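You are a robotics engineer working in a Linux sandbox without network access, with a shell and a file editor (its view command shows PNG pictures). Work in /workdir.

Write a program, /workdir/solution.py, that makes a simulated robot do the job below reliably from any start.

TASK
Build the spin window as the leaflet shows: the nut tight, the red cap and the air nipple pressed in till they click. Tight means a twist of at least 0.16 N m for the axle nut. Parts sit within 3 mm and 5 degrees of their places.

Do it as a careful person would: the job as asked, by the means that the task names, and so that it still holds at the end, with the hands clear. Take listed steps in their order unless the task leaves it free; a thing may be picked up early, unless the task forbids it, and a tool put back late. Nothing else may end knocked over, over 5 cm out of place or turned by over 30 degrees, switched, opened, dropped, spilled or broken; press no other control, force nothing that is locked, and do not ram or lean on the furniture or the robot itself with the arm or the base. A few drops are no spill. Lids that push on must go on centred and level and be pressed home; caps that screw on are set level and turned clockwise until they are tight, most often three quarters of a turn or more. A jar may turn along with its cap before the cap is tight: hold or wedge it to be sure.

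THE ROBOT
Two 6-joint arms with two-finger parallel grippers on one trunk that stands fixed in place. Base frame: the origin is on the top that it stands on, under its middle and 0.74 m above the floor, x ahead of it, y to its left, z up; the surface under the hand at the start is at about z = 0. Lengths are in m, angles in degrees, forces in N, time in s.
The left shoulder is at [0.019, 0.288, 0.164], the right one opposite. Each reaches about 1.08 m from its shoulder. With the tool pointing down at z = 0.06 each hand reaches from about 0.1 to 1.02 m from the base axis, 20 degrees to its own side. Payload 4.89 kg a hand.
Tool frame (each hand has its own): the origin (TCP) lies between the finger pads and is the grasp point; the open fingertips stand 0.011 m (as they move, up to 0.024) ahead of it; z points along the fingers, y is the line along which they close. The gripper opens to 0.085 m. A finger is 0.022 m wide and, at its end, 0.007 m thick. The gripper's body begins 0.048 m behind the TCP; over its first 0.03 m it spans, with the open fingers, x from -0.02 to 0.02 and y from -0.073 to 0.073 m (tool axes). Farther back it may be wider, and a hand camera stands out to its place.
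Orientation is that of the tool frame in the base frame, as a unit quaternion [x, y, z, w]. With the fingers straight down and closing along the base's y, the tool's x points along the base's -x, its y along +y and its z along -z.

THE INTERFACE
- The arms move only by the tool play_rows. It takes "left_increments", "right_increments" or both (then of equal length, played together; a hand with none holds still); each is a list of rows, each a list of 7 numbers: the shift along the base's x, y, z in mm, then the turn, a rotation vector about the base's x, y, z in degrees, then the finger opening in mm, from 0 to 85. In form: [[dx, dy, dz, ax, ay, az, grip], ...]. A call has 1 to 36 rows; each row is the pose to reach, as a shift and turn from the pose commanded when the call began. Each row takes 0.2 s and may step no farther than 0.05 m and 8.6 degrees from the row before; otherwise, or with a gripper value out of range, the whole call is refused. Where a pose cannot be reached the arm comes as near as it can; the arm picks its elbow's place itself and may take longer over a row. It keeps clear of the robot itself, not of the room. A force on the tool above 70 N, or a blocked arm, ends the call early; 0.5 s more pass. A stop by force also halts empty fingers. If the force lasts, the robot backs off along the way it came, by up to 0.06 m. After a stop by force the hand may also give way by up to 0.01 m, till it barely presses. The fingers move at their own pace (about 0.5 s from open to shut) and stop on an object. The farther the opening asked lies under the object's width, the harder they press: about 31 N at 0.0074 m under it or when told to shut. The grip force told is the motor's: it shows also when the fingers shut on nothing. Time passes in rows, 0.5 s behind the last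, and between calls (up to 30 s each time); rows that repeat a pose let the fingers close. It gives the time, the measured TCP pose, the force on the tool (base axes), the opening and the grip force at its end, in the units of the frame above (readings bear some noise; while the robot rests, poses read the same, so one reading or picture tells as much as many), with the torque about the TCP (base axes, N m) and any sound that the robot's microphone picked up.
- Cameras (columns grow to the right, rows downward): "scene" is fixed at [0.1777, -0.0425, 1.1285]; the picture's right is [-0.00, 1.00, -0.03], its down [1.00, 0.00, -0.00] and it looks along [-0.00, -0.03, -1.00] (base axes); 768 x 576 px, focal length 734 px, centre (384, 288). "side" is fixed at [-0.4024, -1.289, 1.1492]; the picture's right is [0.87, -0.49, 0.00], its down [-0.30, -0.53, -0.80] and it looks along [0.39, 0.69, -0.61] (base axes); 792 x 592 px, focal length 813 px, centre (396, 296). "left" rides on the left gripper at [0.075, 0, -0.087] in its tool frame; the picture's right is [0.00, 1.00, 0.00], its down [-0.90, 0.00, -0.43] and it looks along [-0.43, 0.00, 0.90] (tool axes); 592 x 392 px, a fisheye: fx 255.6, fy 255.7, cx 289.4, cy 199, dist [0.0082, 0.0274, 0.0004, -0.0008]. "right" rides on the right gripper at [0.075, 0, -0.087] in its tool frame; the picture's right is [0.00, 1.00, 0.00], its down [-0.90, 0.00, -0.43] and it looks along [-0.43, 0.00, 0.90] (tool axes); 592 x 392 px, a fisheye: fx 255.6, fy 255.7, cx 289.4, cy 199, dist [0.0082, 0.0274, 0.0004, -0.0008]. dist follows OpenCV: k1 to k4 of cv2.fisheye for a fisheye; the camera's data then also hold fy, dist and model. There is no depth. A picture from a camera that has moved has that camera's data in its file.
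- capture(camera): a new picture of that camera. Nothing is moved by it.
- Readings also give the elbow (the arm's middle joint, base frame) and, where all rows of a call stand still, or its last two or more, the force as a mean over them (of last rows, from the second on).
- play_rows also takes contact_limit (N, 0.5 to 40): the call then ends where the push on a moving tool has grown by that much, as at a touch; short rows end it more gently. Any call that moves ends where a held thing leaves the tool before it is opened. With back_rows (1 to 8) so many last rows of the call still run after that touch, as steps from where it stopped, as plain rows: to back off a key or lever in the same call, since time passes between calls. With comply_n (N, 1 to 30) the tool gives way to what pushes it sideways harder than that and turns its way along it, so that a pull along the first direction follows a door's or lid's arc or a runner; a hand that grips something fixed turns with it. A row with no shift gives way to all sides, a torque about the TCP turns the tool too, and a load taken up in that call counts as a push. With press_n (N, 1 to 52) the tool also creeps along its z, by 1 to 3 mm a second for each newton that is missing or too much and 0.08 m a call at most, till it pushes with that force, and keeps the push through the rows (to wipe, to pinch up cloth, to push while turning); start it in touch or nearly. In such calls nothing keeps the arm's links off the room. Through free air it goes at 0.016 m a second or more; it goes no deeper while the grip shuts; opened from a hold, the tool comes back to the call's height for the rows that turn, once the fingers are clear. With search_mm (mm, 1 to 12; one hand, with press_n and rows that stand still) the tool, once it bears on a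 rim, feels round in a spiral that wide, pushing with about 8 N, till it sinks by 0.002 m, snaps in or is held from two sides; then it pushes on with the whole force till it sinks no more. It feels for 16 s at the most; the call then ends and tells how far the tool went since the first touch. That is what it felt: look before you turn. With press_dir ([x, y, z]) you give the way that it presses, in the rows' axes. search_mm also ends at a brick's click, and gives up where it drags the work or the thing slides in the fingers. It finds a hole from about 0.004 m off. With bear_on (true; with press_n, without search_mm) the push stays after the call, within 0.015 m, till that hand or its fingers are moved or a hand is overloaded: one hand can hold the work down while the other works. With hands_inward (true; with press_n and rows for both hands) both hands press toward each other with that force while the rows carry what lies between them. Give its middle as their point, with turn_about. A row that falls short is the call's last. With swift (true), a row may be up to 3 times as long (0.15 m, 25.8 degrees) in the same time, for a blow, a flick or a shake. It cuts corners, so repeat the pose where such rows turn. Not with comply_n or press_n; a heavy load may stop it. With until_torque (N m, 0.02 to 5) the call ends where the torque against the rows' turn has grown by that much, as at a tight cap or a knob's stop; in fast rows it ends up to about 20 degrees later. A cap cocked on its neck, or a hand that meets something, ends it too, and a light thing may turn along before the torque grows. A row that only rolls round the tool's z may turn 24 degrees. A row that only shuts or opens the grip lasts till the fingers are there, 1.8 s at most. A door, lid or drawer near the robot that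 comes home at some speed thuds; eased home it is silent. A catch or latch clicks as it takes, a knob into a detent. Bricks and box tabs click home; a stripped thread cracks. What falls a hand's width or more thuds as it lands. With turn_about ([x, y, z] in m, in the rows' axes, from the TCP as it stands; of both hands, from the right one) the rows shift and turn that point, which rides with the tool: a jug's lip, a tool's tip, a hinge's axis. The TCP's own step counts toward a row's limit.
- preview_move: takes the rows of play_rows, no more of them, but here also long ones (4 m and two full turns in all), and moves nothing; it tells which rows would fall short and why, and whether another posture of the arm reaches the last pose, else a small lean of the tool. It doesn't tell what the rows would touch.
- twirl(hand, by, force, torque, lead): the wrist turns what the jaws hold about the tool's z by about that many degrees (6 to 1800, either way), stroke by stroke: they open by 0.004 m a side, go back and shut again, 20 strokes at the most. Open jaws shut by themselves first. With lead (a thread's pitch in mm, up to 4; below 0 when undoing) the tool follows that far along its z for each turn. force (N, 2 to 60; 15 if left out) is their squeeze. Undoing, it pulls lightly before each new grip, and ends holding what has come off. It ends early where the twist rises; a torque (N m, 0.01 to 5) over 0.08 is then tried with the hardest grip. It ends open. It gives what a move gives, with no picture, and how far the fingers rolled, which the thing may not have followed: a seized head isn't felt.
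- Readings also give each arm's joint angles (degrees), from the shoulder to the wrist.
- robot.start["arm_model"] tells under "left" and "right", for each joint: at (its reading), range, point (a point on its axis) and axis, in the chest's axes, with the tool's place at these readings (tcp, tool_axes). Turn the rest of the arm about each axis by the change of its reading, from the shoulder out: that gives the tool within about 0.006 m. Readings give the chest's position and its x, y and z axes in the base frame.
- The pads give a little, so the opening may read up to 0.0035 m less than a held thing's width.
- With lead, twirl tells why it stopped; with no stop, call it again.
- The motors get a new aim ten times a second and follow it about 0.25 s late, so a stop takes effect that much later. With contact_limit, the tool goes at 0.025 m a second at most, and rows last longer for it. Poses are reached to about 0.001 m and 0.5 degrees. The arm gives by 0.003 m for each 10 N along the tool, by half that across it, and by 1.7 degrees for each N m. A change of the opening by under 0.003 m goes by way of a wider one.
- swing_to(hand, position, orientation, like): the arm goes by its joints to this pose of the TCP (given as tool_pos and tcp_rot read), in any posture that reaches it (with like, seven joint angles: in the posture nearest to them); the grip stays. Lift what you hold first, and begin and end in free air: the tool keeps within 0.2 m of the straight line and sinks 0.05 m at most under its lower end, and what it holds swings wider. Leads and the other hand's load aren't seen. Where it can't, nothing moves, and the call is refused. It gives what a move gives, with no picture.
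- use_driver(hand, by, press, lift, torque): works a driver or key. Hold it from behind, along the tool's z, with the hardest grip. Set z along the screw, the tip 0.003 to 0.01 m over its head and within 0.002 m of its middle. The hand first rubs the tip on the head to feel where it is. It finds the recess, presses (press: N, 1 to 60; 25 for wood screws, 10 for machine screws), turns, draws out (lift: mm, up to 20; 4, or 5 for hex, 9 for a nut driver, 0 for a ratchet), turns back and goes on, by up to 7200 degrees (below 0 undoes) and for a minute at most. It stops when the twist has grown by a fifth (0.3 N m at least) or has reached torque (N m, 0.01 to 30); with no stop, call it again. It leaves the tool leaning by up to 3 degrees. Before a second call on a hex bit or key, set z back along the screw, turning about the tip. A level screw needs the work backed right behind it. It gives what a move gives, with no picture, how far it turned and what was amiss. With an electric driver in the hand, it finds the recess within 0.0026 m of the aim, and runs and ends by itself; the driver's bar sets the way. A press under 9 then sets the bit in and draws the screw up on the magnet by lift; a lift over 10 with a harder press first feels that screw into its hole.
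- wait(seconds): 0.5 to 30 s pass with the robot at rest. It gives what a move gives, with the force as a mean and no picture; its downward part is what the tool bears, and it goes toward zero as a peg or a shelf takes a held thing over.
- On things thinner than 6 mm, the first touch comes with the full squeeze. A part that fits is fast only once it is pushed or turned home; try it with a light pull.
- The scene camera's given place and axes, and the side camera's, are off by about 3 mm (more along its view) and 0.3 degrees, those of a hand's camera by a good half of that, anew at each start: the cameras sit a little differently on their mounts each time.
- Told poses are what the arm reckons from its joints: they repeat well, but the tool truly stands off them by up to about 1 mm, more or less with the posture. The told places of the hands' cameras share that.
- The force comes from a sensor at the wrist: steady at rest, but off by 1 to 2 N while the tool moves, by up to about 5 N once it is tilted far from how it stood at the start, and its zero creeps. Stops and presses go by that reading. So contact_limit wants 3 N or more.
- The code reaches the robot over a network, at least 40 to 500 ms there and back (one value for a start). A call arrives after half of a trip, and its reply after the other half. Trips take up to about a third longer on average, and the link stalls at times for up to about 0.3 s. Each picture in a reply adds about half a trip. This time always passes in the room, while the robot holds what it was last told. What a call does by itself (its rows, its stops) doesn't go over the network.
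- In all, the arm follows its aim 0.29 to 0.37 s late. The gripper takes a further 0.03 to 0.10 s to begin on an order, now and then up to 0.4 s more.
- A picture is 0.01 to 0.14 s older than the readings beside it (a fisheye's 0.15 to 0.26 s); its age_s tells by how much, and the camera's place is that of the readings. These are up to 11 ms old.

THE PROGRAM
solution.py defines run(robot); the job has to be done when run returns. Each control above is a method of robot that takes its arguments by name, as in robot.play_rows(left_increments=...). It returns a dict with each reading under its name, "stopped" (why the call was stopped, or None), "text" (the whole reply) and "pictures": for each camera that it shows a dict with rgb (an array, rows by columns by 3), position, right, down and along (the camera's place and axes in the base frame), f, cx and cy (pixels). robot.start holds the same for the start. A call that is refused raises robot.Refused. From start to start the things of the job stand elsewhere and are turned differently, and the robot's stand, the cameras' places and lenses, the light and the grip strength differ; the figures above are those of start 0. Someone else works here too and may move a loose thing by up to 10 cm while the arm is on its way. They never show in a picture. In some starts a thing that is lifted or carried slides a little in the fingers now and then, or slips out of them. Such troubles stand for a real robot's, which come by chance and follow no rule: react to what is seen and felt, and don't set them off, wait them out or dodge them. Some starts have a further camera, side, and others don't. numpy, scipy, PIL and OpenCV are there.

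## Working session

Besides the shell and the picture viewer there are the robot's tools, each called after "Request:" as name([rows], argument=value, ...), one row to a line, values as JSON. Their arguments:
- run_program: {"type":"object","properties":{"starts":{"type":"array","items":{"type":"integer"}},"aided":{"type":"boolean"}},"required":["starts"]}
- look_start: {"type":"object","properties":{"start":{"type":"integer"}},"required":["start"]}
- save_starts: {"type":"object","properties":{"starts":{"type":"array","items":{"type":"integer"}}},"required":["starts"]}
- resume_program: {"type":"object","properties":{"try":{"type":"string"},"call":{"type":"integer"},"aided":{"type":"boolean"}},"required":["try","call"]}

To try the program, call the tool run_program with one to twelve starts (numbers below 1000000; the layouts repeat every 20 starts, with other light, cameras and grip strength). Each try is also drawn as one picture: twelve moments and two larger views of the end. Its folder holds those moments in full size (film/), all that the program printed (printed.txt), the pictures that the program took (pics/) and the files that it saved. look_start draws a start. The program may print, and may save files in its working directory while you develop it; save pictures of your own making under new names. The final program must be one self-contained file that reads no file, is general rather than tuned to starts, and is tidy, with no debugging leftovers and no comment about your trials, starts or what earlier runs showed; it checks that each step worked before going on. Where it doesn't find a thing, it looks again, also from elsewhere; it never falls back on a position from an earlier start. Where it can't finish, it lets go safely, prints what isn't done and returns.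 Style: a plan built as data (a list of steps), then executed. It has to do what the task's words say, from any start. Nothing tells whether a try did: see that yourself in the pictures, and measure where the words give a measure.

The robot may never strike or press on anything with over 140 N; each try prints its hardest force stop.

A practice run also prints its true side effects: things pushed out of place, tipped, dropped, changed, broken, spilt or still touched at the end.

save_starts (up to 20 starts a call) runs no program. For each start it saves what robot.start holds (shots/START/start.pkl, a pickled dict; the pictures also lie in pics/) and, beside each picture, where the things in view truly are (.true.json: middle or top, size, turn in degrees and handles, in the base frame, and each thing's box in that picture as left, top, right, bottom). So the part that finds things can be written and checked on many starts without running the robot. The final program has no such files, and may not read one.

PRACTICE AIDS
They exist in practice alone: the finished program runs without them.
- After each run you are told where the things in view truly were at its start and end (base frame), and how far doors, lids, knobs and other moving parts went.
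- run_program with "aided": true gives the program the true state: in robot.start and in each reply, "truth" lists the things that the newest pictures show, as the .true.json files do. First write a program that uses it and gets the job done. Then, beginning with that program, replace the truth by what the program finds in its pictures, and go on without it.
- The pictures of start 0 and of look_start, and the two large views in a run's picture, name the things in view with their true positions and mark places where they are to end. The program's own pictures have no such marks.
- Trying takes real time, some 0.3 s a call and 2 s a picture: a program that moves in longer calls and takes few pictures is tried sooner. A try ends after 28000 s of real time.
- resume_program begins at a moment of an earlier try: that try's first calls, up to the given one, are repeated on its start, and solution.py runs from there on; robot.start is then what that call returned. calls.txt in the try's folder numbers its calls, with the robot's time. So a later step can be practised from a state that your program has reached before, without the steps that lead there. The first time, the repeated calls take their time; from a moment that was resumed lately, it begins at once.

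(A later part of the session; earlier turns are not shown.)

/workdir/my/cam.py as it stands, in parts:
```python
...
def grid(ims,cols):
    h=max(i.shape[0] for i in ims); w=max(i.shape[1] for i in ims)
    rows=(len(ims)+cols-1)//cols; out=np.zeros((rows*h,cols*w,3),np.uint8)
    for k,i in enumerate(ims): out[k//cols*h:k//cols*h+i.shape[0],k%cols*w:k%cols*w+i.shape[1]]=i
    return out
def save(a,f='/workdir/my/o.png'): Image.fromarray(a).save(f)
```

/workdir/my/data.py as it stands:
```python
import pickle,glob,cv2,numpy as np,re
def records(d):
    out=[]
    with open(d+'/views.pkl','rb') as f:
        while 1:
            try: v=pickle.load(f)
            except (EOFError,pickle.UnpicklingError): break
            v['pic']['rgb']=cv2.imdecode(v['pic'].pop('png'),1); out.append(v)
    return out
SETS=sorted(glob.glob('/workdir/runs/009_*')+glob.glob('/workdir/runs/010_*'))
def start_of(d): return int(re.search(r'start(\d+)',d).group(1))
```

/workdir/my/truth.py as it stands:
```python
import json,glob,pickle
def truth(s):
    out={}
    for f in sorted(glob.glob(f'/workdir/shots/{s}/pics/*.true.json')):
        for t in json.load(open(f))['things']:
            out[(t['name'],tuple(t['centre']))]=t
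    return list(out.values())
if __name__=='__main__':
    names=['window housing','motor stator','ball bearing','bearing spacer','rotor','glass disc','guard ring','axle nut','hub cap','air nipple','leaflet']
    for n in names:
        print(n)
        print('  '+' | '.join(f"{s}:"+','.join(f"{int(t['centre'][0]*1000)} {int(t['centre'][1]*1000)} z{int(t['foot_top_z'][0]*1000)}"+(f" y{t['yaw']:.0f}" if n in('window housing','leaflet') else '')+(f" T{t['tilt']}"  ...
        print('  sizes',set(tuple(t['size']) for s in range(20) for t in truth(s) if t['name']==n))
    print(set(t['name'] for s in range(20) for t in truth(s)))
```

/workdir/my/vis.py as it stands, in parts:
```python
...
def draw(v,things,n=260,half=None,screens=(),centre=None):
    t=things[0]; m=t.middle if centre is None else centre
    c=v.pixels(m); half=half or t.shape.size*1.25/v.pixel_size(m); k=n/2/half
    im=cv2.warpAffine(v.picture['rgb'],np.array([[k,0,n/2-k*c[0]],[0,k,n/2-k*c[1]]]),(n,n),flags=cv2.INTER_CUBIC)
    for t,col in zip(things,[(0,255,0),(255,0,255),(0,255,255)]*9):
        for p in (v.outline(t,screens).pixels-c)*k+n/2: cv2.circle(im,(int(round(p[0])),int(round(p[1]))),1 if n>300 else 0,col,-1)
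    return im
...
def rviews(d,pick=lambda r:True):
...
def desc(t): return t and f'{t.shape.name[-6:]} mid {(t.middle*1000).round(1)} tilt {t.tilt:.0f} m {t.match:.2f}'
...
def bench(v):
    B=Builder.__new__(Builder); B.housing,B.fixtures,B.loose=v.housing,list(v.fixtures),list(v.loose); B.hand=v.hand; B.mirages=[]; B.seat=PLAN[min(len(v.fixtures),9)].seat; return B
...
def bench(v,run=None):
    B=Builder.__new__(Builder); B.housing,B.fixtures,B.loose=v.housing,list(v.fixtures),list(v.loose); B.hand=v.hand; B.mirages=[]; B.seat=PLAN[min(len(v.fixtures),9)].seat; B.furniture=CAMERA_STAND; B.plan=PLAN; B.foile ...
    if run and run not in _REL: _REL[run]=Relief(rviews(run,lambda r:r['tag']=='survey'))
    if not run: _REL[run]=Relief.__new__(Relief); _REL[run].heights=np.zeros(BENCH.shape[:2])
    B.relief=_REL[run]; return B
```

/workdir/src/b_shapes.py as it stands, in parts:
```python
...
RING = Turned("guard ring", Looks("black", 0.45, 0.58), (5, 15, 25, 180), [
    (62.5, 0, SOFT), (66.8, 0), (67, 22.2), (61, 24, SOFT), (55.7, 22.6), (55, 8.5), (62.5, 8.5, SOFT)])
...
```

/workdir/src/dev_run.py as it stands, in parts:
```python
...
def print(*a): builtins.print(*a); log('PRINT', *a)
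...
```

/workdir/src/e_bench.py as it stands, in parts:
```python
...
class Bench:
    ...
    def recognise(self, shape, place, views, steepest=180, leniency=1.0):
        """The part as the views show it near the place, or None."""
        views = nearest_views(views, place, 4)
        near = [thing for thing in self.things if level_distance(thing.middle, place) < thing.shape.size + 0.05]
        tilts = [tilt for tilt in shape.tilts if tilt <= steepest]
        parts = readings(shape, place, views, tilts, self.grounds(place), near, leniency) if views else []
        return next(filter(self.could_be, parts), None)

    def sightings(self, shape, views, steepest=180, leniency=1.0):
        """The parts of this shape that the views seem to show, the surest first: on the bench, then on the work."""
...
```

```bash
cd /workdir; cat src/c_vision.py src/c_w_find.py
```

```text
# ---------------------------------------------------------------- pictures

def ramp(values, low, high):
    return np.clip((values - low) / (high - low), 0, 1)


Tones = namedtuple("Tones", "warm pink light shade bustle")
COLOURS = {
    "red": lambda t: ramp(t.pink + t.warm, 0.6, 0.9) * ramp(t.pink, 0.15, 0.3),
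    "seal": lambda t: ramp(t.pink, 0.1, 0.22) * ramp(t.pink + t.warm, 1.2, 0.9) * ramp(t.warm - t.pink, 0.15, 0.05),
    "motor": lambda t: np.max([ramp(t.warm + t.pink, 0.33, 0.45) * ramp(t.warm - t.pink, 0.05, 0.15),
                               ramp(t.shade, 0.8, 0.6) * ramp(t.warm, -0.15, -0.05),
                               ramp(-t.pink, 0.35, 0.5) * ramp(abs(t.warm), 0.2, 0.12)], 0),
    "brass": lambda t: ramp(-t.pink, 0.15, 0.3) * np.maximum(ramp(t.light, 254, 245), ramp(-t.pink, 0.36, 0.45)),
    "blue": lambda t: ramp(-t.warm, 0.27, 0.38),
    "glass": lambda t: ramp(-t.pink, 0.02, 0.08) * ramp(abs(t.warm), 0.2, 0.14),
    "steel": lambda t: np.maximum(ramp(abs(t.warm - 0.03), 0.16, 0.1) * ramp(t.bustle, 0.25, 0.45),
                                  0.6 * ramp(t.shade, 0.7, 0.5)),
    "black": lambda t: ramp(t.light, 160, 110) * ramp(abs(t.warm), 0.2, 0.12),
    "white": lambda t: ramp(t.light, 100, 140) * ramp(abs(t.warm - 0.03), 0.16, 0.1),
    "wood": lambda t: ramp(t.warm, 0.12, 0.17) * ramp(t.warm + t.pink, 0.45, 0.35) * ramp(t.shade, 0.6, 0.8),
    "board": lambda t: ramp(abs(t.warm + 0.2), 0.14, 0.1) * ramp(t.pink, 0.12, 0.08) * ramp(t.shade, 0.75, 0.9),
}


def gripper_boxes(gap, thickness=0.011):
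    """Points on the fingers, on their links and on the gripper's body, box by box, in tool axes."""
    tip, pad = fingertip(gap), gap / 2
    halves = [(0.011, pad, pad + 0.0075, tip - 0.038, tip),
              (0.011, pad, pad + thickness, tip - 0.038, tip - 0.006),
              (0.014, pad, pad + 0.030, tip - 0.058, tip - 0.036),
              (0.019, pad / 2, pad / 2 + 0.052, -0.078, tip - 0.052),
              (0.020, 0.0, 0.073, -0.078, -0.048)]
    return [box_points((-x, x), (side * y0, side * y1), (z0, z1)) for x, y0, y1, z0, z1 in halves for side in (-1, 1)]


def hand_points(gap):
    camera = box_points((0.02, 0.1), (-0.025, 0.025), (-0.125, -0.072))
    wrist = [circle(0.04, z, 0.02)[0] for z in (-0.08, -0.16, -0.24)]
    return np.concatenate([*gripper_boxes(gap), camera, *wrist])


class View:
    """A picture of a hand camera, with the tool's pose. The mount is the camera's in the tool."""

    def __init__(self, picture, tool_place, gap, mount):
        told = np.array([picture["right"], picture["down"], picture["along"]]).T
        self.tool = Pose(np.array(tool_place), Rotation.from_matrix(told @ CAMERA_AXES.T).as_matrix())
        self.picture, self.gap, self.mount = picture, gap, mount
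        self.rgb = cv2.GaussianBlur(picture["rgb"].astype(np.float32), (0, 0), 0.7)

    @property
    def eye(self):
        return self.tool.to_base(self.mount.place)

    def pixels(self, points):
        lens = self.picture
        own = self.tool.carrying(self.mount).to_own(points)
        aside = length(own[..., :2]) + 1e-12
        angle = np.minimum(np.arctan2(aside, own[..., 2]), 1.7)
        bent = angle * np.polyval([*lens["dist"][::-1], 1.0], angle ** 2)
        return own[..., :2] * (bent / aside)[..., None] * [lens["f"], lens["fy"]] + [lens["cx"], lens["cy"]]

    def pixel_size(self, point):
        return length(point - self.eye) / self.picture["f"]

    @cached_property
    def clear(self):
        """Where the picture shows the room: inside the lens's circle and beside the gripper."""
        lens = self.picture
        clear = np.zeros(self.rgb.shape[:2], np.uint8)
        cv2.circle(clear, (int(lens["cx"]), int(lens["cy"])), int(1.16 * lens["f"]), 1, -1)
        for box in gripper_boxes(self.gap, thickness=0.015):
            pixels = self.pixels(self.tool.to_base(box))
            cv2.fillConvexPoly(clear, cv2.convexHull(np.round(pixels).astype(np.int32)), 0)
        return cv2.erode(clear, np.ones((7, 7)), borderValue=0).astype(np.float32)

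    @staticmethod
    def sample(image, pixels):
        """The image at these pixels (rows of them, or one row); zero outside."""
        if pixels.size == 0:
            return np.zeros(pixels.shape[:-1] + image.shape[2:])
        grid = pixels.reshape(-1, *pixels.shape[-2:]).astype(np.float32)
        return cv2.remap(image, grid, None, cv2.INTER_LINEAR).reshape(pixels.shape[:-1] + image.shape[2:])

    def shows(self, points):
        """Which points lie in the clear part of the picture, or between the fingertips."""
        points = np.atleast_2d(points)
        between = (abs(self.tool.to_own(points) - [0, 0, 0.02]) < [0.03, self.gap / 2 + 0.5 * MM, 0.04]).all(-1)
        return between | (self.sample(self.clear, self.pixels(points)) > 0.99)

    def sees(self, points, screens):
        """Which points the picture shows with none of the screens in the way."""
        seen = self.shows(points)
        for screen in screens:
            seen[seen] = ~screen.hides(points[seen], self.eye)
        return seen

    @cached_property
    def grain(self):
        """The direction of the edge at each pixel, as cosine and sine of twice its angle."""
        across, down = (cv2.Sobel(self.rgb, cv2.CV_32F, *order, scale=1 / 8) for order in ((1, 0), (0, 1)))
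        xx, yy, xy = (across * across).sum(2), (down * down).sum(2), (across * down).sum(2)
        faint = (3 + 0.03 * self.rgb.max(2)) ** 2
        return np.stack([xx - yy, 2 * xy], -1) / (xx + yy + faint)[..., None]

    @cached_property
    def bustle(self):
        return cv2.GaussianBlur(length(self.grain), (0, 0), 3)

    def calm(self, points):
        """How free of edges (0 to 1) the picture is at these points."""
        return ramp(self.sample(self.bustle, self.pixels(points)), 0.3, 0.12)

    @cached_property
    def tones(self):
        """For each pixel: blue to orange, green to pink, brightness, that against its surroundings, and bustle."""
        red, green, blue = np.moveaxis(np.log(self.rgb + 6), -1, 0)
        light = self.rgb.max(2)
        around = cv2.morphologyEx(light, cv2.MORPH_CLOSE, np.ones((19, 19)))
        return np.dstack([(red - blue) / 2, red + blue - 2 * green, light, light / (around + 1), self.bustle])

    def paint(self, colour, points):
        """How much of the colour (0 to 1) the picture shows at these points."""
        return COLOURS[colour](Tones(*np.moveaxis(self.sample(self.tones, self.pixels(points)), -1, 0)))

    def outline(self, thing, screens=()):
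        """The visible edge points of a thing: places, pixels, normals and pixels per metre."""
        spacing = max(2 * self.pixel_size(thing.middle), min(thing.shape.radius, 0.04) / 15)
        points, tangents = thing.shape.outline(thing.pose.to_own(self.eye), spacing)
        points, tangents = thing.pose.to_base(points), tangents @ thing.pose.axes.T
        seen = self.sees(points, screens)
        points, tangents = points[seen], tangents[seen]
        pixels = self.pixels(points)
        slopes = (self.pixels(points[:, None] + 1e-4 * np.eye(3)) - pixels[:, None]) / 1e-4
        normals = unit(np.einsum("nk,nkp->np", tangents, slopes))[:, ::-1] * [1, -1]
        return Outline(points, pixels, normals, slopes)

    def agreement(self, outline, shifts=np.zeros((1, 3))):
        """For each shift of the thing: how well the picture's edges run along its outline."""
        x, y = outline.normals.T
        grain = self.sample(self.grain, outline.pixels + np.tensordot(shifts, outline.slopes, (1, 1)))
        return grain[..., 0] * (x * x - y * y) + grain[..., 1] * 2 * x * y

    def edge_offsets(self, outline, reach):
        """How many pixels off each outline point the picture's edge lies, and how sure that is."""
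        offsets = np.arange(-reach - 1, reach + 1.1, 0.5)
        pixels = outline.pixels[:, None] + offsets[:, None] * outline.normals[:, None]
        colours = self.sample(self.rgb, pixels)
        steepness = length(colours[:, 2:] - colours[:, :-2])
        before, here, after = steepness[:, :-2], steepness[:, 1:-1], steepness[:, 2:]
        x, y = outline.normals.T[..., None]
        grain = self.sample(self.grain, pixels[:, 2:-2])
        sure = ramp(grain[..., 0] * (x * x - y * y) + grain[..., 1] * 2 * x * y, 0.15, 0.8)
        sure = sure * (here >= before) * (here > after)
        offsets = offsets[2:-2] + 0.25 * np.clip((after - before) / (abs(2 * here - before - after) + 1e-6), -1, 1)
        best = np.argmax(sure * here ** 0.5 * np.exp(-(offsets / reach) ** 2), 1)
        return offsets[np.arange(len(best)), best], sure[np.arange(len(best)), best]


@dataclass
class Outline:
    points: np.ndarray
    pixels: np.ndarray
    normals: np.ndarray
    slopes: np.ndarray

    def levers(self, centre, axes):
        """How far each edge moves (pixels) for a millimetre along and a degree about each axis."""
        pushes = np.einsum("nkp,np->nk", self.slopes, self.normals)
        return np.c_[pushes @ axes * MM, np.radians(np.cross(self.points - centre, pushes) @ axes)]


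# ---------------------------------------------------------------- fitting shapes to pictures

def robust_step(levers, offsets, sure, play, gone):
    """The move that best explains the offsets, given its expected play and the way gone so far."""
    stiffness = 1 / np.square(play)
    step = np.zeros(len(play))
    for width in (3.0, 1.5, 1.0, 0.7):
        weights = sure / (1 + ((offsets - levers @ step) / width) ** 2) ** 2
        weighted = levers.T * weights
        step = np.linalg.solve(weighted @ levers + np.diag(stiffness), weighted @ offsets - stiffness * gone)
    return step


def fitted(thing, views, play, screens=(), axes=np.eye(3)):
    """The thing moved onto the edges in the views. play: in mm along and degrees about the axes."""
    gone = np.zeros(6)
    for reach in (3, 3, 2, 1.5, 1.5):
        outlines = [(view, view.outline(thing, screens)) for view in views]
        found = [(outline.levers(thing.middle, axes), *view.edge_offsets(outline, reach))
                 for view, outline in outlines]
        step = robust_step(*joined(found), play, gone)
        gone += step
        thing = thing.moved(axes @ step[:3] * MM, axes @ step[3:])
    agreements = np.hstack([view.agreement(view.outline(thing, screens)) for view in views])
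    thing.match, thing.extent = agreements.sum() / (agreements.size + 5), agreements.size
    return thing


def slid(thing, views, reach, screens=(), ways=np.eye(3)[:2]):
    """The thing slid along these ways to where the views agree with it best; in doubt, the least far."""
    step = 1.6 * min(view.pixel_size(thing.middle) for view in views)
    steps = np.arange(-round(reach / step), round(reach / step) + 1) * step
    shifts = np.stack(np.meshgrid(*[steps] * len(ways)), -1).reshape(-1, len(ways)) @ ways
    agreements = np.hstack([view.agreement(view.outline(thing, screens), shifts) for view in views])
    matches = agreements.sum(1) / (agreements.shape[1] + 5) - 0.5 * length(shifts)
    thing = thing.moved(shifts[matches.argmax()])
    thing.match = matches.max()
    return thing


ON_BENCH = (20, 20, 0.01, 0.01, 0.01, 20)
NEAR_BENCH = (20, 20, 5, 0.01, 0.01, 20)


def calibrated(housing, views):
    """Corrects the camera's mount till its views from several sides agree; gives the housing if they do."""
    mount = views[0].mount
    mount.place, mount.axes = CAMERA_PLACE, CAMERA_AXES
    singles = [fitted(slid(housing, [view], 0.012), [view], NEAR_BENCH) for view in views]
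    equations = np.vstack([np.c_[np.eye(3)[:, :2], -view.tool.axes] for view in views])
    rough = np.linalg.lstsq(equations, np.concatenate([single.foot for single in singles]), rcond=None)[0]
    housing = Thing(HOUSING, Pose(at_height(rough, 0), singles[0].pose.axes))
    mount.place, gone = mount.place + rough[2:], np.zeros(12)
    for reach in (3, 2, 1.5, 1.5):
        outlines = [(view, view.outline(housing)) for view in views]
        found = [(np.c_[outline.levers(housing.middle, np.eye(3)), -outline.levers(view.eye, view.tool.axes)],
                  *view.edge_offsets(outline, reach)) for view, outline in outlines]
        step = robust_step(*joined(found), (*ON_BENCH, 2, 2, 2, 0.3, 0.3, 0.3), gone)
        gone += step
        housing = housing.moved(step[:3] * MM, step[3:6])
        mount.place, mount.axes = mount.place + step[6:9] * MM, turn(step[9:]) @ mount.axes
    fits = [fitted(housing, [view], ON_BENCH) for view in views]
    agreed = all(fit.match > HOUSING.looks.match and length(fit.foot - housing.foot) < 0.6 * MM for fit in fits)
    return housing if agreed else None


# ---------------------------------------------------------------- finding things

CELL = 0.004
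BENCH = np.stack(np.meshgrid(np.arange(-0.12, 0.66, CELL), np.arange(-0.76, 0.76, CELL), 0.0), -1)[:, :, 0]
BOARD = 0.008
PEDESTAL = 0.014


class Relief:
    """What else covers the bench: the boards, and at the back the leaflet and other big things, which rise steeply."""

    def __init__(self, views):
        wood, board = (np.max([view.shows(BENCH) * view.paint(colour, BENCH) for view in views], 0) > 0.5
                       for colour in ("wood", "board"))
        covered = ndimage.grey_opening(~ndimage.grey_opening(wood, 4), 13)
        back = ndimage.binary_propagation(covered & (BENCH[..., 0] > 0.6), mask=covered & (BENCH[..., 0] > 0.43))
        self.heights = np.minimum(1.5 * CELL * back.cumsum(1), 0.27)
        self.heights = np.maximum(self.heights, BOARD * ndimage.grey_opening(covered & board, 3))

    def skyline(self, points, margin):
        near = points[:, None] + box_points((-margin, margin), (-margin, margin), (0, 0))
        columns, rows, _ = np.round((near - BENCH[0, 0]) / CELL).astype(int).T
        return self.heights.take(np.ravel_multi_index((rows, columns), self.heights.shape, mode="clip")).max(0)


def hints(shape, colour, views, ground):
    """Places where the views show a patch of the colour and of the shape's size, the plainest first."""
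    cells = BENCH + UP * (shape.middle[2] + ground)
    steps = np.arange(-int(1.8 * shape.size / CELL), int(1.8 * shape.size / CELL) + 1) * CELL
    radii = np.hypot(*np.meshgrid(steps, steps))
    inside = (radii < shape.radius + CELL / 2) & (radii > 0.8 * shape.radius if shape is RING else True)
    around = ~inside & (radii < steps[-1])
    total, weight = np.zeros(cells.shape[:2]), np.full(cells.shape[:2], 0.3)
    for view in views:
        seen = view.shows(cells).astype(np.float32)
        layers = np.dstack([seen * view.paint(colour, cells), seen])
        (patch, shown), (margin, margin_shown) = (np.moveaxis(cv2.filter2D(layers, -1, kernel / kernel.sum()), -1, 0)
                                                  for kernel in (inside, around))
        trust = shown ** 2 * (0.3 / length(cells - view.eye)) ** 3
        total += trust * (patch / (shown + 1e-3) - margin / (margin_shown + 1e-3))
        weight += trust
    contrast = total / weight
    peaks = (contrast == ndimage.maximum_filter(contrast, max(7, int(shape.radius / CELL)))) & (contrast > 0.04)
    return cells[peaks][np.argsort(-contrast[peaks])]


def nearest_views(views, place, count=3):
    showing = [view for view in views if view.shows(place)[0]]
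    return sorted(showing, key=lambda view: view.pixel_size(place))[:count]


def colour_share(thing, views, screens=()):
    """How much of the thing's picture has its colour."""
    shares = [np.zeros(5)]
    for view in views:
        points = thing.pose.to_base(thing.shape.surface(thing.pose.to_own(view.eye)))
        shares.append(view.paint(thing.shape.looks.colour, points[view.sees(points, screens)]))
    return np.concatenate(shares).mean()


def postures(shape, place, tilt, grounds):
    """The part at a place, tilted by the angle to all sides, on each of the grounds."""
    count = 1 + round(29 * np.sin(np.radians(tilt)))
    axes = [turn(tilt * way) @ UP for way in heading(np.arange(count) * 360 / count)]
    return [Thing.resting(shape, place, axis, ground) for axis in axes for ground in grounds]


def best(things):
    return max(things, key=lambda thing: thing.match)


def leading(things, count):
    return sorted(things, key=lambda thing: -thing.match)[:count]


def level_fit(guesses, views, screens):
    guesses = leading([slid(guess, views, 0.012, screens) for guess in guesses], 3)
    return best([fitted(guess, views, (3, 3, 0.1, 0.01, 0.01, 0.01), screens) for guess in guesses])


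def free_fit(guesses, views, screens):
    """Sifts the guesses by single views, slides them along the line of sight till all views agree, and fits them."""
    reach = np.clip(0.6 * guesses[0].shape.size, 0.012, 0.024)
    guesses = [slid(guess, views, 0.03, screens, [unit(view.eye - guess.middle)]) for view in views[:2]
               for guess in leading([slid(guess, [view], reach) for guess in guesses], 4)]
    for count in (3, 1):
        guesses = [fitted(guess, views, (3, 3, 3, 5, 5, 5), screens) for guess in leading(guesses, count)]
    return guesses[0]


def least_match(thing):
    """The match from which a thing counts as seen; lying on its side, it shows fainter edges."""
    return thing.shape.looks.match * (0.8 + 0.2 * thing.axis[2] ** 2)


def is_shown(thing, views, screens=(), leniency=1.0):
    """Whether the views bear the thing out, by its edges and by its colour."""
    return (thing.match > leniency * least_match(thing)
            and colour_share(thing, views, screens) > leniency * thing.shape.looks.share)


def readings(shape, place, views, tilts, grounds, screens, leniency):
    """The ways in which the views could show the part near the place, the likeliest first; level is favoured."""
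    level = level_fit(postures(shape, place, 0, grounds), views, screens)
    askew = [free_fit(postures(shape, place, tilt, grounds[:1]), views, screens) for tilt in tilts]
    dev_seen(level, best(askew or [level]), views, screens)  # dev
    shown = [part for part in (level, free_fit([level], views, screens), *askew)
             if is_shown(part, views, screens, leniency)
             and part.extent > sum(len(view.outline(part).points) for view in views) / 2]
    return sorted(shown, key=lambda part: (least_match(part) - part.match - 0.05 * (part is level)) * part.extent)


def riding(housing, fixtures):
    """The things that are fixed to the housing, in the base frame."""
    return [Thing(thing.shape, housing.pose.carrying(thing.pose)) for thing in fixtures]


def find_housing(views, fixtures):
    """Finds the widest circle round the axle first, and then how the plate is turned about it."""
    covers = [thing for thing in fixtures if thing.shape in (DISC, RING)]
    widest = covers[-1] if covers else Thing(CUP, ORIGIN)
    for place in hints(widest.shape, widest.shape.looks.colour, views, widest.foot[2])[:4]:
        starts = at_height(place, 0) + box_points((-0.052, 0.052), (-0.052, 0.052), (0, 0))
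        for view in nearest_views(views, place) or views:
            circles = [slid(widest.moved(start), [view], 0.027) for start in starts]
            axle = at_height(best([slid(guess, [view], 0.005) for guess in circles]).foot, 0)
            plates = [Thing(HOUSING, Pose(axle, turn(UP * yaw))) for yaw in range(0, 360, 3)]
            housing = best([slid(plate, [view], 0.002) for plate in plates])
            housing = fitted(housing, [view], NEAR_BENCH, riding(housing, fixtures))
            if is_shown(housing, [view], riding(housing, fixtures)):
                return housing.moved(-housing.foot[2] * UP)
    return None
```

```bash
cd /workdir; cat src/d_motion.py; cat my/vis.py; cat src/dev_rec.py src/dev_run.py
```

```text
# ---------------------------------------------------------------- moving the arms

class Arms:
    """Moves the two arms. Keeps their newest readings, the sounds heard and the poses that they failed to reach."""

    def __init__(self, robot):
        self.robot = robot
        self.reading = robot.wait(seconds=0.5)
        self.sounds = []
        self.dead_ends = []
        chest = np.array(self.reading["chest position"])
        model = robot.start["arm_model"]
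        self.base = {hand: at_height(chest + model[hand]["point"][0], 0) for hand in HANDS}
        self.opening = {hand: min(self.gap(hand), OPEN) for hand in HANDS}

    def pose(self, hand):
        axes = Rotation.from_quat(self.reading[f"{hand}_tcp_rot"]).as_matrix()
        return Pose(np.array(self.reading[f"{hand}_tool_pos"]), axes)

    def gap(self, hand):
        return self.reading[f"{hand}_finger_gap"]

    def twist(self, hand):
        return self.reading[f"{hand}_wrist_torque"][2]

    def wrist_offset(self, hand, pose):
        return at_height(pose.backed(WRIST_BEHIND_TOOL).place, 0) - self.base[hand]

    def pan(self, hand, pose):
        """The direction in which the arm points when the tool has this pose."""
        offset = self.wrist_offset(hand, pose)
        aside = np.degrees(np.arcsin(min(1.0, WRIST_BESIDE_ARM / length(offset))))
        return wrap(bearing(offset) - INWARD[hand] * aside)

    def roll(self, hand, pose):
        """How far the last joint is turned from its middle at this pose."""
        return wrap(pose.yaw - self.pan(hand, pose))

    def numbers(self, hand, pose):
        """Place, lean and a yaw that follows the joints, so that poses can be blended."""
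        return np.r_[pose.place, pose.lean[:2], self.pan(hand, pose) + self.roll(hand, pose)]

    def within_reach(self, hand, pose):
        """The pose moved, if need be, to where it is neither too near the arm's foot nor too far off."""
        offset = self.wrist_offset(hand, pose)
        height = pose.backed(WRIST_BEHIND_TOOL).place[2] - WRIST_BEHIND_TOOL
        nearest = np.interp(height, [-0.05, 0.02, 0.06], [0.32, 0.26, 0.225])
        farthest = np.interp(height, [0.03, 0.15, 0.3], [0.905, 0.88, 0.81])
        return pose.shifted(unit(offset) * np.clip(length(offset), nearest, farthest) - offset)

    def wrist_joints(self, hand, pose):
        """The places of the three joints between the forearm and the hand."""
        across = heading(self.pan(hand, pose) + 90)
        last = pose.backed(WRIST_BEHIND_TOOL).place
        middle = last + WRIST_LINK * unit(np.cross(across, pose.axes[:, 2]))
        return np.array([last, middle, middle - WRIST_BESIDE_ARM * INWARD[hand] * across])

    def in_range(self, hand, pose):
        """A quick test of reach; the robot's own preview has the last word."""
        behind_pole = pose.place[0] < 0.11 and pose.place[1] * INWARD[hand] > 0
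        failed = any(length(pose.place - end.place) < 0.02 and abs(pose.axes - end.axes).max() < 0.3
                     for end in self.dead_ends)
        return (not behind_pole and not failed and length(self.within_reach(hand, pose).place - pose.place) < MM
                and abs(self.roll(hand, pose)) < 160 and self.wrist_joints(hand, pose)[:, 2].min() > 0.11)

    def in_free_air(self, hand, pose):
        """The pose moved, if need be, so that the hand can turn clear of the pole and the feet of the arms."""
        pose = pose.shifted([max(0.0, min(0.14, 0.3 - abs(pose.place[1])) - pose.place[0]), 0, 0])
        for arm, room in ((OTHER[hand], 0.23), (hand, 0.26)):
            offset = self.wrist_offset(arm, pose)
            pose = pose.shifted(unit(offset) * max(0.0, room - length(offset)))
        return self.within_reach(hand, pose)

    def rows(self, hand, poses, step):
        """Rows that lead through the poses, easing in and out."""
        start = self.pose(hand)
        keys = np.array([self.numbers(hand, pose) for pose in [start, *poses]])
        legs = np.diff(keys, axis=0)
        effort = np.maximum(length(legs[:, :3]) / step, (length(legs[:, 3:5]) + abs(legs[:, 5])) / 8)
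        effort = np.r_[0, np.cumsum(effort + 1e-9)]
        paces = np.ones(int(np.ceil(effort[-1])))
        if len(paces) > 1:
            paces = np.r_[0.5, paces[1:], 0.5]
        rows, before = [], np.zeros(3)
        for share in np.cumsum(paces) / paces.sum():
            pose = Pose.of(np.array([np.interp(share * effort[-1], effort, key) for key in keys.T]))
            vector = Rotation.from_matrix(pose.axes @ start.axes.T).as_rotvec(degrees=True)
            before = min(vector, vector - 360 * unit(vector), key=lambda way: length(way - before))
            rows.append(self.row(hand, pose.place - start.place, before))
        return rows

    def row(self, hand, shift=(0, 0, 0), vector=(0, 0, 0)):
        return [float(value) for value in (*np.divide(shift, MM), *vector, self.opening[hand] / MM)]

    def note(self, reply):
        self.reading = reply
        self.sounds += [line for line in reply["text"].splitlines() if line.startswith("heard")]
        return reply

    def heard_snap(self):
        """Whether a catch was heard to take, and not to let go again."""
        catches = re.findall("snap|click|pop", " ".join(self.sounds))
        return bool(catches) and catches[-1] != "pop"

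    def play(self, hand, rows, **options):
        """Plays rows; gives the reason if the call was stopped."""
        return self.note(self.robot.play_rows(**{f"{hand}_increments": rows}, **options))["stopped"]

    def rest(self, seconds=0.5):
        self.note(self.robot.wait(seconds=seconds))

    def grip(self, hand, opening):
        opening = float(np.clip(opening, 0, OPEN))
        if opening != self.opening[hand]:
            self.opening[hand] = opening
            self.play(hand, [self.row(hand)] * 2)

    def follow(self, hand, poses, step=0.045, **options):
        """Moves through the poses, in as many calls as it takes; gives the reason of a stop."""
        rows = np.array(self.rows(hand, poses, step))
        while len(rows):
            now, rows = rows[:36], rows[36:]
            stopped = self.play(hand, now.tolist(), **options)
            if stopped:
                return stopped
            for row in rows:
                row[:3] -= now[-1, :3]
                row[3:6] = Rotation.from_matrix(turn(row[3:6]) @ turn(-now[-1, 3:6])).as_rotvec(degrees=True)
        return None

    def move(self, hand, *poses, step=0.045):
        """Moves through free air, and checks that the tool got there."""
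        stopped = self.follow(hand, poses, step)
        if not stopped and 0.004 < length(self.pose(hand).place - poses[-1].place) < 0.03:
            stopped = self.follow(hand, poses[-1:], step)
        if stopped and "left the tool" in stopped:
            raise Setback("the part slipped out of the fingers")
        if stopped or length(self.pose(hand).place - poses[-1].place) > 0.004:
            self.dead_ends.append(poses[-1])
            raise Setback(f"the {hand} arm did not arrive ({stopped or 'it fell short'})")

    def feel(self, hand, pose, force=4.0, step=0.004):
        """Moves slowly to the pose; tells whether something was touched on the way."""
        return bool(self.follow(hand, [pose], step, contact_limit=force))

    def press(self, hand, force, **options):
        """Pushes straight down with the force for a moment."""
        self.play(hand, [self.row(hand)] * 8, press_n=force, press_dir=[0, 0, -1], **options)

    def wind(self, hand, pose):
        """Rolls an upright tool quickly to the pose's yaw, and then goes the rest of the way."""
        angle = self.roll(hand, pose) - self.roll(hand, self.pose(hand))
        axis = -self.pose(hand).axes[:, 2]
        shares = np.linspace(0, 1, int(abs(angle) / 22) + 2)[1:]
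        self.play(hand, [self.row(hand, vector=share * angle * axis) for share in shares], swift=True)
        self.move(hand, pose)

    def screw(self, hand, angle, torque):
        """Turns clockwise with a light push; tells whether the torque was reached on the way."""
        rows = [self.row(hand, vector=-turned * UP) for turned in range(20, angle + 1, 20)]
        return bool(self.play(hand, rows, press_n=3, until_torque=torque))

    def route(self, hand, start, goal, height):
        """Up to the height, across through free air, and down."""
        ends = [self.within_reach(hand, pose.raised(height)) for pose in (start, goal)]
        across = np.linspace(*(self.numbers(hand, pose) for pose in ends), 9)[1:-1]
        return [ends[0], *(self.in_free_air(hand, Pose.of(numbers)) for numbers in across), ends[1], goal]

    def can_follow(self, hand, poses):
        """Asks the robot whether the arm gets through these poses without meeting itself."""
        rows = self.rows(hand, poses, 0.03)
        picks = np.unique(np.linspace(0, len(rows) - 1, 36).round().astype(int))
        try:
            reply = self.robot.preview_move(**{f"{hand}_increments": [rows[k] for k in picks]})
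        except self.robot.Refused:
            return False
        return "fall short" not in reply["text"]

    def circling(self, hand, angle, radius=0.36):
        """A pose on the circle round the arm's foot; the angle counts away from the other arm."""
        place = self.base[hand] + radius * heading(-INWARD[hand] * angle) + 0.27 * UP
        return Pose.down(place, INWARD[hand] * (20 - angle))

    def is_parked(self, hand):
        return abs(self.pan(hand, self.pose(hand))) > 100

    def park(self, hand):
        """Swings the arm round to the back, which leaves the whole bench to the other one."""
        if not self.is_parked(hand):
            arc = [self.circling(hand, angle) for angle in range(0, 121, 20)]
            way = self.route(hand, self.pose(hand), arc[0], 0.16)
            self.move(hand, *way, *arc[1:], self.circling(hand, 148, 0.52))

    def unpark(self, hand):
        if self.is_parked(hand):
            self.move(hand, *(self.circling(hand, angle) for angle in range(120, -1, -20)))

    def take_turn(self, hand):
        self.park(OTHER[hand])
        self.unpark(hand)

    def stand_back(self):
        """Draws both hands up and back from where they start, over the leaflet's top."""
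        for hand in HANDS:
            if not self.is_parked(hand):
                self.move(hand, self.pose(hand).raised(0.3), self.circling(hand, 0))
import sys,os; sys.path.insert(0,'/workdir/my')
os.environ['OMP_NUM_THREADS']='1'; os.environ['OPENBLAS_NUM_THREADS']='1'
import glob,time,pickle
for f in sorted(glob.glob('/workdir/src/[a-h]_*.py')): exec(compile(open(f).read(),f,'exec'))
from data import *
from cam import grid,save
from truth import truth
np.set_printoptions(precision=2,suppress=True,linewidth=200)
SH={s.name:s for s in (STATOR,BEARING,SPACER,ROTOR,DISC,NUT,CAP,RING,NIPPLE)}
def mkviews(d):
    mounts={h:Pose(CAMERA_PLACE.copy(),CAMERA_AXES.copy()) for h in HANDS}; out=[]
    for r in records(d):
        h=r['hand']
        if h not in HANDS: continue
        v=View(r['pic'],r['reading'][h+'_tool_pos'],r['reading'][h+'_finger_gap'],mounts[h]); v.tag=r['tag']; v.hand=h; v.truth=r['truth']; v.n=r['n']; out.append(v)
    return out
def true_housing(ts):
    t=[t for t in ts if t['name']=='window housing'][0]; R=turn(UP*t['yaw'])
    return Thing(HOUSING,Pose(at_height(np.array(t['centre'])-R@HOUSING.middle,0),R))
def calib(V):
    out={}
    for h in HANDS:
        vs=[v for v in V if v.hand==h and v.tag=='calib']
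        H=true_housing(vs[-1].truth); vs=[v for v in vs if length(true_housing(v.truth).foot-H.foot)<0.003]
        out[h]=(calibrated(H,vs),H,vs)
    return out
def draw(v,things,n=260,half=None,screens=(),centre=None):
    t=things[0]; m=t.middle if centre is None else centre
    c=v.pixels(m); half=half or t.shape.size*1.25/v.pixel_size(m); k=n/2/half
    im=cv2.warpAffine(v.picture['rgb'],np.array([[k,0,n/2-k*c[0]],[0,k,n/2-k*c[1]]]),(n,n),flags=cv2.INTER_CUBIC)
    for t,col in zip(things,[(0,255,0),(255,0,255),(0,255,255)]*9):
        for p in (v.outline(t,screens).pixels-c)*k+n/2: cv2.circle(im,(int(round(p[0])),int(round(p[1]))),1 if n>300 else 0,col,-1)
    return im
def cviews(d):
    V=mkviews(d); M=pickle.load(open('/workdir/my/mounts.pkl','rb'))[d]
    for v in V: v.mount.place,v.mount.axes=M[v.hand]
    return V
def true_thing(t):
    s=SH[t['name']]; T=Thing(s,Pose(np.array(t['centre'])-s.middle,np.eye(3))); T.t=t; return T
def nearest_true(v,name):
    ts=[t for t in v.truth if t['name']==name]
    return true_thing(min(ts,key=lambda t:length(np.array(t['centre'])-v.tool.place))) if ts else None
def crop(v,m,size,n=260):
    c=v.pixels(m); half=size/v.pixel_size(m); k=n/2/half
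    return cv2.warpAffine(v.picture['rgb'],np.array([[k,0,n/2-k*c[0]],[0,k,n/2-k*c[1]]]),(n,n),flags=cv2.INTER_CUBIC)
SH['window housing']=HOUSING
def gt(d):
    out=[]
    for n,p,a,m,ns in pickle.load(open('/workdir/my/gt.pkl','rb'))[d]:
        T=Thing(SH[n],Pose(p,a),m); T.ns=ns; out.append(T)
    return out
def rviews(d,pick=lambda r:True):
    out=[]
    mk=lambda t:None if t is None else Thing(SH[t[0]],Pose(t[1],t[2]))
    for r in records(d if d.startswith('/') else '/workdir/runs/'+d):
        h=r['hand']
        if h not in HANDS or not pick(r): continue
        s=r['state']; v=View(r['pic'],r['reading'][h+'_tool_pos'],r['reading'][h+'_finger_gap'],Pose(*s['mount'])); v.tag=r['tag']; v.hand=h; v.truth=r['truth']; v.n=r['n']; v.gap=r['reading'][h+'_finger_gap']
        v.held=mk(s['held']); v.housing=mk(s['housing']); v.fixtures=[mk(t) for t in s['fixtures']]; v.loose=[mk(t) for t in s['loose']]
        v.carried=v.held and Thing(v.held.shape,v.tool.carrying(v.held.pose)); out.append(v)
    return out
def masked(v):
    e=cv2.morphologyEx(v.clear,cv2.MORPH_GRADIENT,np.ones((2,2)))>0; v.picture['rgb']=v.picture['rgb'].copy(); v.picture['rgb'][e]=(255,0,255); return v

def desc(t): return t and f'{t.shape.name[-6:]} mid {(t.middle*1000).round(1)} tilt {t.tilt:.0f} m {t.match:.2f}'
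SEEN=[]
def dev_seen(level,askew,views,screens): SEEN.append((level,askew,colour_share(level,views,screens),colour_share(askew,views,screens)))
def bench(v):
    B=Builder.__new__(Builder); B.housing,B.fixtures,B.loose=v.housing,list(v.fixtures),list(v.loose); B.hand=v.hand; B.mirages=[]; B.seat=PLAN[min(len(v.fixtures),9)].seat; return B
_REL={}
def bench(v,run=None):
    B=Builder.__new__(Builder); B.housing,B.fixtures,B.loose=v.housing,list(v.fixtures),list(v.loose); B.hand=v.hand; B.mirages=[]; B.seat=PLAN[min(len(v.fixtures),9)].seat; B.furniture=CAMERA_STAND; B.plan=PLAN; B.foiled=[]
    if run and run not in _REL: _REL[run]=Relief(rviews(run,lambda r:r['tag']=='survey'))
    if not run: _REL[run]=Relief.__new__(Relief); _REL[run].heights=np.zeros(BENCH.shape[:2])
    B.relief=_REL[run]; return B

# ---- dev: recording proxy
import pickle, time, builtins, traceback
_T0 = time.time()
TRACED = 'survey calibrate search measure_housing look_round update_part pick take release carry correction line_up lower place check_seat do put_down tighten withdraw go_over_seat'.split()
def log(*a):
    with open('log.txt', 'a') as f: builtins.print(*a, file=f)
class Rec:
    def __init__(s, robot):
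        s._r = robot; s.Refused = robot.Refused; s.start = dict(robot.start); s.n = 0
        if 'arm_model' not in s.start:
            s.start['arm_model'] = {'left': {'point': [[0.06, 0.42, 0]]}, 'right': {'point': [[0.06, -0.42, 0]]}}
        s.last = None; s.hs = []; s.tag = ''; s.truth = None; s.builder = None; s.seen = {}
    def state(s, h):
        b = s.builder
        if b is None or h not in HANDS: return None
        f = lambda t: None if t is None else (t.shape.name, t.pose.place, t.pose.axes)
        return dict(mount=(b.mounts[h].place, b.mounts[h].axes), held=f(b.held), housing=f(b.housing), fixtures=[f(t) for t in b.fixtures], loose=[f(t) for t in b.loose])
    def __getattr__(s, name):
        def call(**kw):
            s.n += 1
            try: r = getattr(s._r, name)(**kw)
            except s.Refused as e:
                log(f'  #{s.n} {name} REFUSED {e}'); raise
            if name == 'capture':
                h = kw['camera']; c = r['pictures'][h]; s.truth = r.get('truth')
                d = {k: v for k, v in c.items() if k != 'rgb'}
                d['png'] = cv2.imencode('.png', c['rgb'])[1]
                with open('views.pkl', 'ab') as f: pickle.dump(dict(n=s.n, hand=h, pic=d, reading=s.last, tag=s.tag, truth=r.get('truth'), state=s.state(h)), f)
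                log(f'  #{s.n} capture {h}')
                for t in r.get('truth') or []:
                    k = (t['name'], tuple(t['centre']), t.get('tilt'))
                    if k not in s.seen and 'foot_top_z' in t: s.seen[k] = 1; log('      TRUE', t['name'], (np.array(t['centre']) * 1000).round().tolist(), t['foot_top_z'], 'tilt', t['tilt'], 'yaw', t['yaw'])
            elif name == 'preview_move':
                log(f'  #{s.n} preview', r['text'][:60], r['text'].partition('(')[2][:70])
            else:
                s.last = {k: v for k, v in r.items() if k.startswith(('left_', 'right_'))}
                hs = [h for h in HANDS if h + '_increments' in kw or kw.get('hand') == h] or s.hs
                s.hs = hs
                extra = [l.split('; the commanded')[0].replace('the force on the tool changed by as much as was asked', 'touch') for l in r['text'].split('\n') if not l.startswith(('clock', 'left_', 'right_', 'chest', 'left joints', 'right joints'))]
                opts = {k: v for k, v in kw.items() if not k.endswith('increments') and k != 'seconds'}
                for h in hs:
                    rows = kw.get(h + '_increments')
                    log(f"  #{s.n} t={r['clock']} {name[:4]} {h[0]}", f'{len(rows)}x{np.round(rows[-1], 1).tolist()}' if rows else '', opts or '', '->', (np.array(r[h + '_tool_pos']) * 1000).round(1).tolist(),
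                        'F', r[h + '_force'], 'Tz', r[h + '_wrist_torque'][2], 'g', round(r[h + '_finger_gap'] * 1000, 1), r[h + '_finger_force'], *extra)
            return r
        return call

np.set_printoptions(precision=2, suppress=True, linewidth=200)
def desc(t): return f'{t.shape.name} foot {t.foot*1000} tilt {t.tilt:.1f} m {t.match:.2f}' if isinstance(t, Thing) else (t.shape.name if isinstance(t, Step) else (t.name if isinstance(t, Turned) else ('%.4f' % t if isinstance(t, float) else (str(t) if isinstance(t, (bool, np.bool_, str)) else ''))))
def _held(self, part, firm, sunk, loose, view):
    f = lambda t: f'{view.tool.to_own(t.foot)*1000} {np.degrees(view.tool.axes.T @ t.axis)[:2]} m {t.match:.2f}'
    log('    HELD', part.shape.name, 'was', f(part), 'firm', f(firm), 'sunk', f(sunk), 'loose', f(loose), 'col %.2f' % colour_share(firm, [view]))
def _seat(self, wanted, part, view, screens):
    log('    SEAT', part.shape.name, (part.foot - wanted.foot) * 1000, 'tilt %.1f m %.2f col %.2f' % (part.tilt, part.match, colour_share(part, [view], screens)))
def dev_seen(level, askew, views, screens):
    log('      SEEN', len(views), desc(level), 'c %.2f |' % colour_share(level, views, screens), desc(askew).partition('foot')[2], 'c %.2f' % colour_share(askew, views, screens))
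Builder.dev_held = _held; Builder.dev_seat = _seat
_stack = []
def _trace(name):
    f = getattr(Builder, name)
    def g(self, *a, **k):
        _stack.append(name); self.robot.tag = '/'.join(_stack); self.robot.builder = self
        log(' ' * len(_stack) + '>' + name, *map(desc, a))
        try: r = f(self, *a, **k)
        except Exception as e:
            log(' ' * len(_stack) + '!' + name, repr(e)); raise
        finally:
            _stack.pop(); self.robot.tag = '/'.join(_stack)
        d = desc(r[0] if isinstance(r, tuple) else r)
        if d: log(' ' * len(_stack) + ' <' + name, d, desc(self.housing) if name == 'measure_housing' else '')
        if name == 'update_part': log(' ' * len(_stack) + ' <update_part', desc(self.part))
        if name == 'survey': log('\n'.join(map(desc, self.loose)))
        return r
    setattr(Builder, name, g)
for _n in TRACED:
    if hasattr(Builder, _n): _trace(_n)
def print(*a): builtins.print(*a); log('PRINT', *a)
_run = run
def run(robot):
    robot = Rec(robot)
    try: _run(robot)
    except Exception: log(traceback.format_exc()); builtins.print(traceback.format_exc()[-400:])
    log('real', time.time() - _T0, 'cpu', time.process_time())
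```

```bash
cd /workdir; grep -n "DROPPED" runs/019_start152/log.txt | cut -c1-200; n=$(grep -n "DROPPED" runs/019_start152/log.txt | tail -1 | cut -d: -f1); tail -n +$n runs/019_start152/log.txt | grep -v "play\|preview" | cut -c1-200 | head -60
```

```text
335:PRINT DROPPED bearing spacer foot [317.41 137.36  86.85] tilt 0.4 m 0.00
863:PRINT DROPPED rotor foot [402.72 338.52  87.97] tilt 12.7 m 0.00
1378:PRINT DROPPED hub cap foot [289.34   9.84 101.82] tilt 4.0 m 0.00
1710:PRINT DROPPED guard ring foot [332.94   5.34 109.39] tilt 0.3 m 0.00
PRINT DROPPED guard ring foot [332.94   5.34 109.39] tilt 0.3 m 0.00
    !line_up Setback('the guard ring is not in the fingers')
   !lower Setback('the guard ring is not in the fingers')
  !place Setback('the guard ring is not in the fingers')
PRINT Trying again, as the guard ring is not in the fingers.
  >release
  >place guard ring
   >look_round 
  #1003 t=1480.7 wait r   -> [330.0, 24.9, 140.4] F [-1.1, 1.3, 0.9] Tz -0.02 g 85.3 0.1
  #1004 capture right
      TRUE guard ring [332.0, 19.0, 62.0] [-0.001, 0.125] tilt 38 yaw -15.0
  #1007 t=1485.2 wait r   -> [352.2, 9.3, 140.3] F [-1.3, 1.7, 0.7] Tz -0.02 g 85.3 0.0
  #1008 capture right
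  #1011 t=1489.6 wait r   -> [340.1, -13.6, 139.8] F [-0.7, 1.1, 0.5] Tz -0.02 g 85.3 0.0
  #1012 capture right
   >update_part 
      SEEN 3 guard ring foot [332.82  15.26  11.98] tilt 0.0 m 0.29 c 0.58 |  [340.34  38.23  57.81] tilt 174.5 m 0.44 c 0.84
    >search guard ring 
      SEEN 3 guard ring foot [325.45  31.3   63.97] tilt 0.0 m 0.31 c 0.52 |  [340.77  44.    61.15] tilt 174.7 m 0.35 c 0.74
      SEEN 1 guard ring foot [11.11  4.89  0.01] tilt 0.0 m 0.12 c 0.37 |  [-24.27  45.79  16.08] tilt 28.1 m 0.40 c 0.54
      SEEN 3 guard ring foot [206.56  38.6    8.  ] tilt 0.0 m 0.02 c 0.18 |  [226.13  81.88  31.74] tilt 26.5 m 0.07 c 0.25
      SEEN 2 guard ring foot [250.79 107.09   0.  ] tilt 0.0 m 0.11 c 0.14 |  [253.32  99.13  33.85] tilt 24.8 m 0.23 c 0.14
      SEEN 2 guard ring foot [ 72.51 -24.92  14.  ] tilt 0.0 m 0.04 c 0.15 |  [ 69.51 -58.85  31.  ] tilt 25.8 m 0.16 c 0.30
      SEEN 3 guard ring foot [327.59 -89.37   8.  ] tilt 0.0 m -0.00 c 0.26 |  [340.74 -92.18  31.88] tilt 27.6 m 0.06 c 0.21
      SEEN 3 guard ring foot [336.27  24.91  64.02] tilt 0.0 m 0.31 c 0.54 |  [340.79  43.96  61.27] tilt 174.8 m 0.35 c 0.75
      SEEN 2 guard ring foot [239.75  88.12  34.  ] tilt 0.0 m 0.11 c 0.09 |  [242.63  79.49  58.74] tilt 25.2 m 0.16 c 0.07
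      SEEN 2 guard ring foot [296.31 107.64  12.  ] tilt 0.0 m 0.16 c 0.12 |  [297.31 111.96  -4.49] tilt 6.0 m 0.30 c 0.17
     >look_round  0.2100
  #1015 t=1512.9 wait r   -> [307.6, 77.6, 210.0] F [-0.9, 0.9, 0.0] Tz -0.01 g 85.3 0.0
  #1016 capture right
  #1019 t=1517.4 wait r   -> [331.7, 60.8, 209.8] F [-1.1, 1.7, 0.7] Tz -0.02 g 85.3 0.0
  #1020 capture right
  #1023 t=1521.7 wait r   -> [318.0, 38.6, 210.0] F [-0.6, 1.5, 0.5] Tz -0.01 g 85.3 0.1
  #1024 capture right
      SEEN 3 guard ring foot [329.83  36.25  63.99] tilt 0.0 m 0.36 c 0.45 |  [329.9   37.62  54.39] tilt 174.2 m 0.55 c 0.77
      SEEN 2 guard ring foot [-14.11 -16.63  14.  ] tilt 0.0 m 0.15 c 0.56 |  [-17.2  -18.72  14.54] tilt 7.9 m 0.24 c 0.60
      SEEN 2 guard ring foot [-74.56 -32.52  -0.  ] tilt 0.0 m 0.07 c 0.67 |  [-84.96 -24.45  -1.21] tilt 16.8 m 0.19 c 0.70
      SEEN 3 guard ring foot [308.88 130.01  -0.  ] tilt 0.0 m 0.13 c 0.08 |  [299.52 125.37  27.16] tilt 176.5 m 0.18 c 0.09
      SEEN 3 guard ring foot [422.04 -58.8    8.  ] tilt 0.0 m 0.03 c 0.29 |  [429.86 -37.2   -0.39] tilt 25.3 m 0.11 c 0.25
      SEEN 2 guard ring foot [366.6  -92.04   8.  ] tilt 0.0 m 0.05 c 0.21 |  [357.   -98.45  24.  ] tilt 27.6 m 0.11 c 0.16
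     >look_round 
  #1027 t=1535.5 wait r   -> [326.9, 45.6, 140.2] F [-0.6, 1.2, 0.8] Tz -0.01 g 85.3 0.0
  #1028 capture right
  #1031 t=1540.0 wait r   -> [350.2, 28.9, 139.7] F [-0.9, 1.4, 0.2] Tz -0.02 g 85.3 0.1
  #1032 capture right
  #1035 t=1544.4 wait r   -> [337.5, 6.8, 140.3] F [-0.5, 1.7, 0.2] Tz -0.02 g 85.3 0.1
  #1036 capture right
      SEEN 3 guard ring foot [337.39  25.51  64.04] tilt 0.0 m 0.28 c 0.44 |  [336.86  43.29  45.  ] tilt 5.9 m 0.39 c 0.67
      SEEN 3 guard ring foot [335.79  25.21  64.  ] tilt 0.0 m 0.30 c 0.42 |  [329.93  37.56  53.93] tilt 174.4 m 0.55 c 0.78
      SEEN 3 guard ring foot [429.9  79.9   8. ] tilt 0.0 m 0.08 c 0.07 |  [432.83  79.14  34.17] tilt 26.4 m 0.14 c 0.09
      SEEN 3 guard ring foot [301.66 123.36  12.  ] tilt 0.0 m 0.15 c 0.05 |  [302.23 122.49  25.51] tilt 171.1 m 0.19 c 0.09
  #1039 t=1559.3 wait r   -> [350.1, -600.1, 210.1] F [-0.8, 1.4, 0.1] Tz -0.01 g 85.3 0.2
  #1040 capture right
  #1043 t=1562.2 wait r   -> [349.8, -460.4, 209.8] F [-0.7, 0.8, 0.0] Tz -0.01 g 85.3 0.0
  #1044 capture right
  #1047 t=1565.1 wait r   -> [300.1, -319.5, 210.4] F [0.0, 0.8, 0.5] Tz -0.01 g 85.3 0.1
  #1048 capture right
  #1051 t=1568.4 wait r   -> [379.6, -119.9, 209.2] F [-1.1, 0.9, 0.4] Tz -0.01 g 85.3 0.1
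  #1052 capture right
  #1055 t=1571.5 wait r   -> [280.4, 49.7, 210.5] F [-0.8, 0.5, 0.5] Tz -0.01 g 85.3 0.0
```

```bash
cd /workdir; cat > /tmp/t.py <<'E'
exec(open('/workdir/my/vis.py').read())
V=rviews('019_start152',lambda r:r['n'] in (1004,1008,1012,1016,1020,1024))
B=bench(V[0],'019_start152')
for tl in ((5,15,25,180),(5,15,25,38,180),(5,15,27,40,55,180)):
    RING.tilts=tl
    for vs in (V[:3],V[3:]):
        t0=time.time()
        p=B.recognise(RING,np.array([.333,.005,.05]),vs)
        print(tl,desc(p),time.time()-t0)
        print('   ',[desc(x) for x in islice(B.sightings(RING,vs,leniency=0.8),2)])
RING.tilts=(5,15,25,38,180)
p=B.recognise(RING,np.array([.333,.005,.05]),V[:3])
save(grid([draw(v,[p],n=400) for v in V],3))
E
python /tmp/t.py
```

```text
(5, 15, 25, 180) None 3.490032434463501
    []
(5, 15, 25, 180) None 2.667712926864624
    ['d ring mid [330.4  25.5  66. ] tilt 27 m 0.46']
(5, 15, 25, 38, 180) None 3.8698811531066895
    []
(5, 15, 25, 38, 180) None 3.5480730533599854
    ['d ring mid [330.4  25.5  66. ] tilt 27 m 0.46']
(5, 15, 27, 40, 55, 180) None 5.6405417919158936
    []
(5, 15, 27, 40, 55, 180) None 3.781529426574707
    []Traceback (most recent call last):
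  File "/tmp/t.py", line 13, in <module>
    save(grid([draw(v,[p],n=400) for v in V],3))
               ~~~~^^^^^^^^^^^^^
  File "<string>", line 28, in draw
AttributeError: 'NoneType' object has no attribute 'middle'
```

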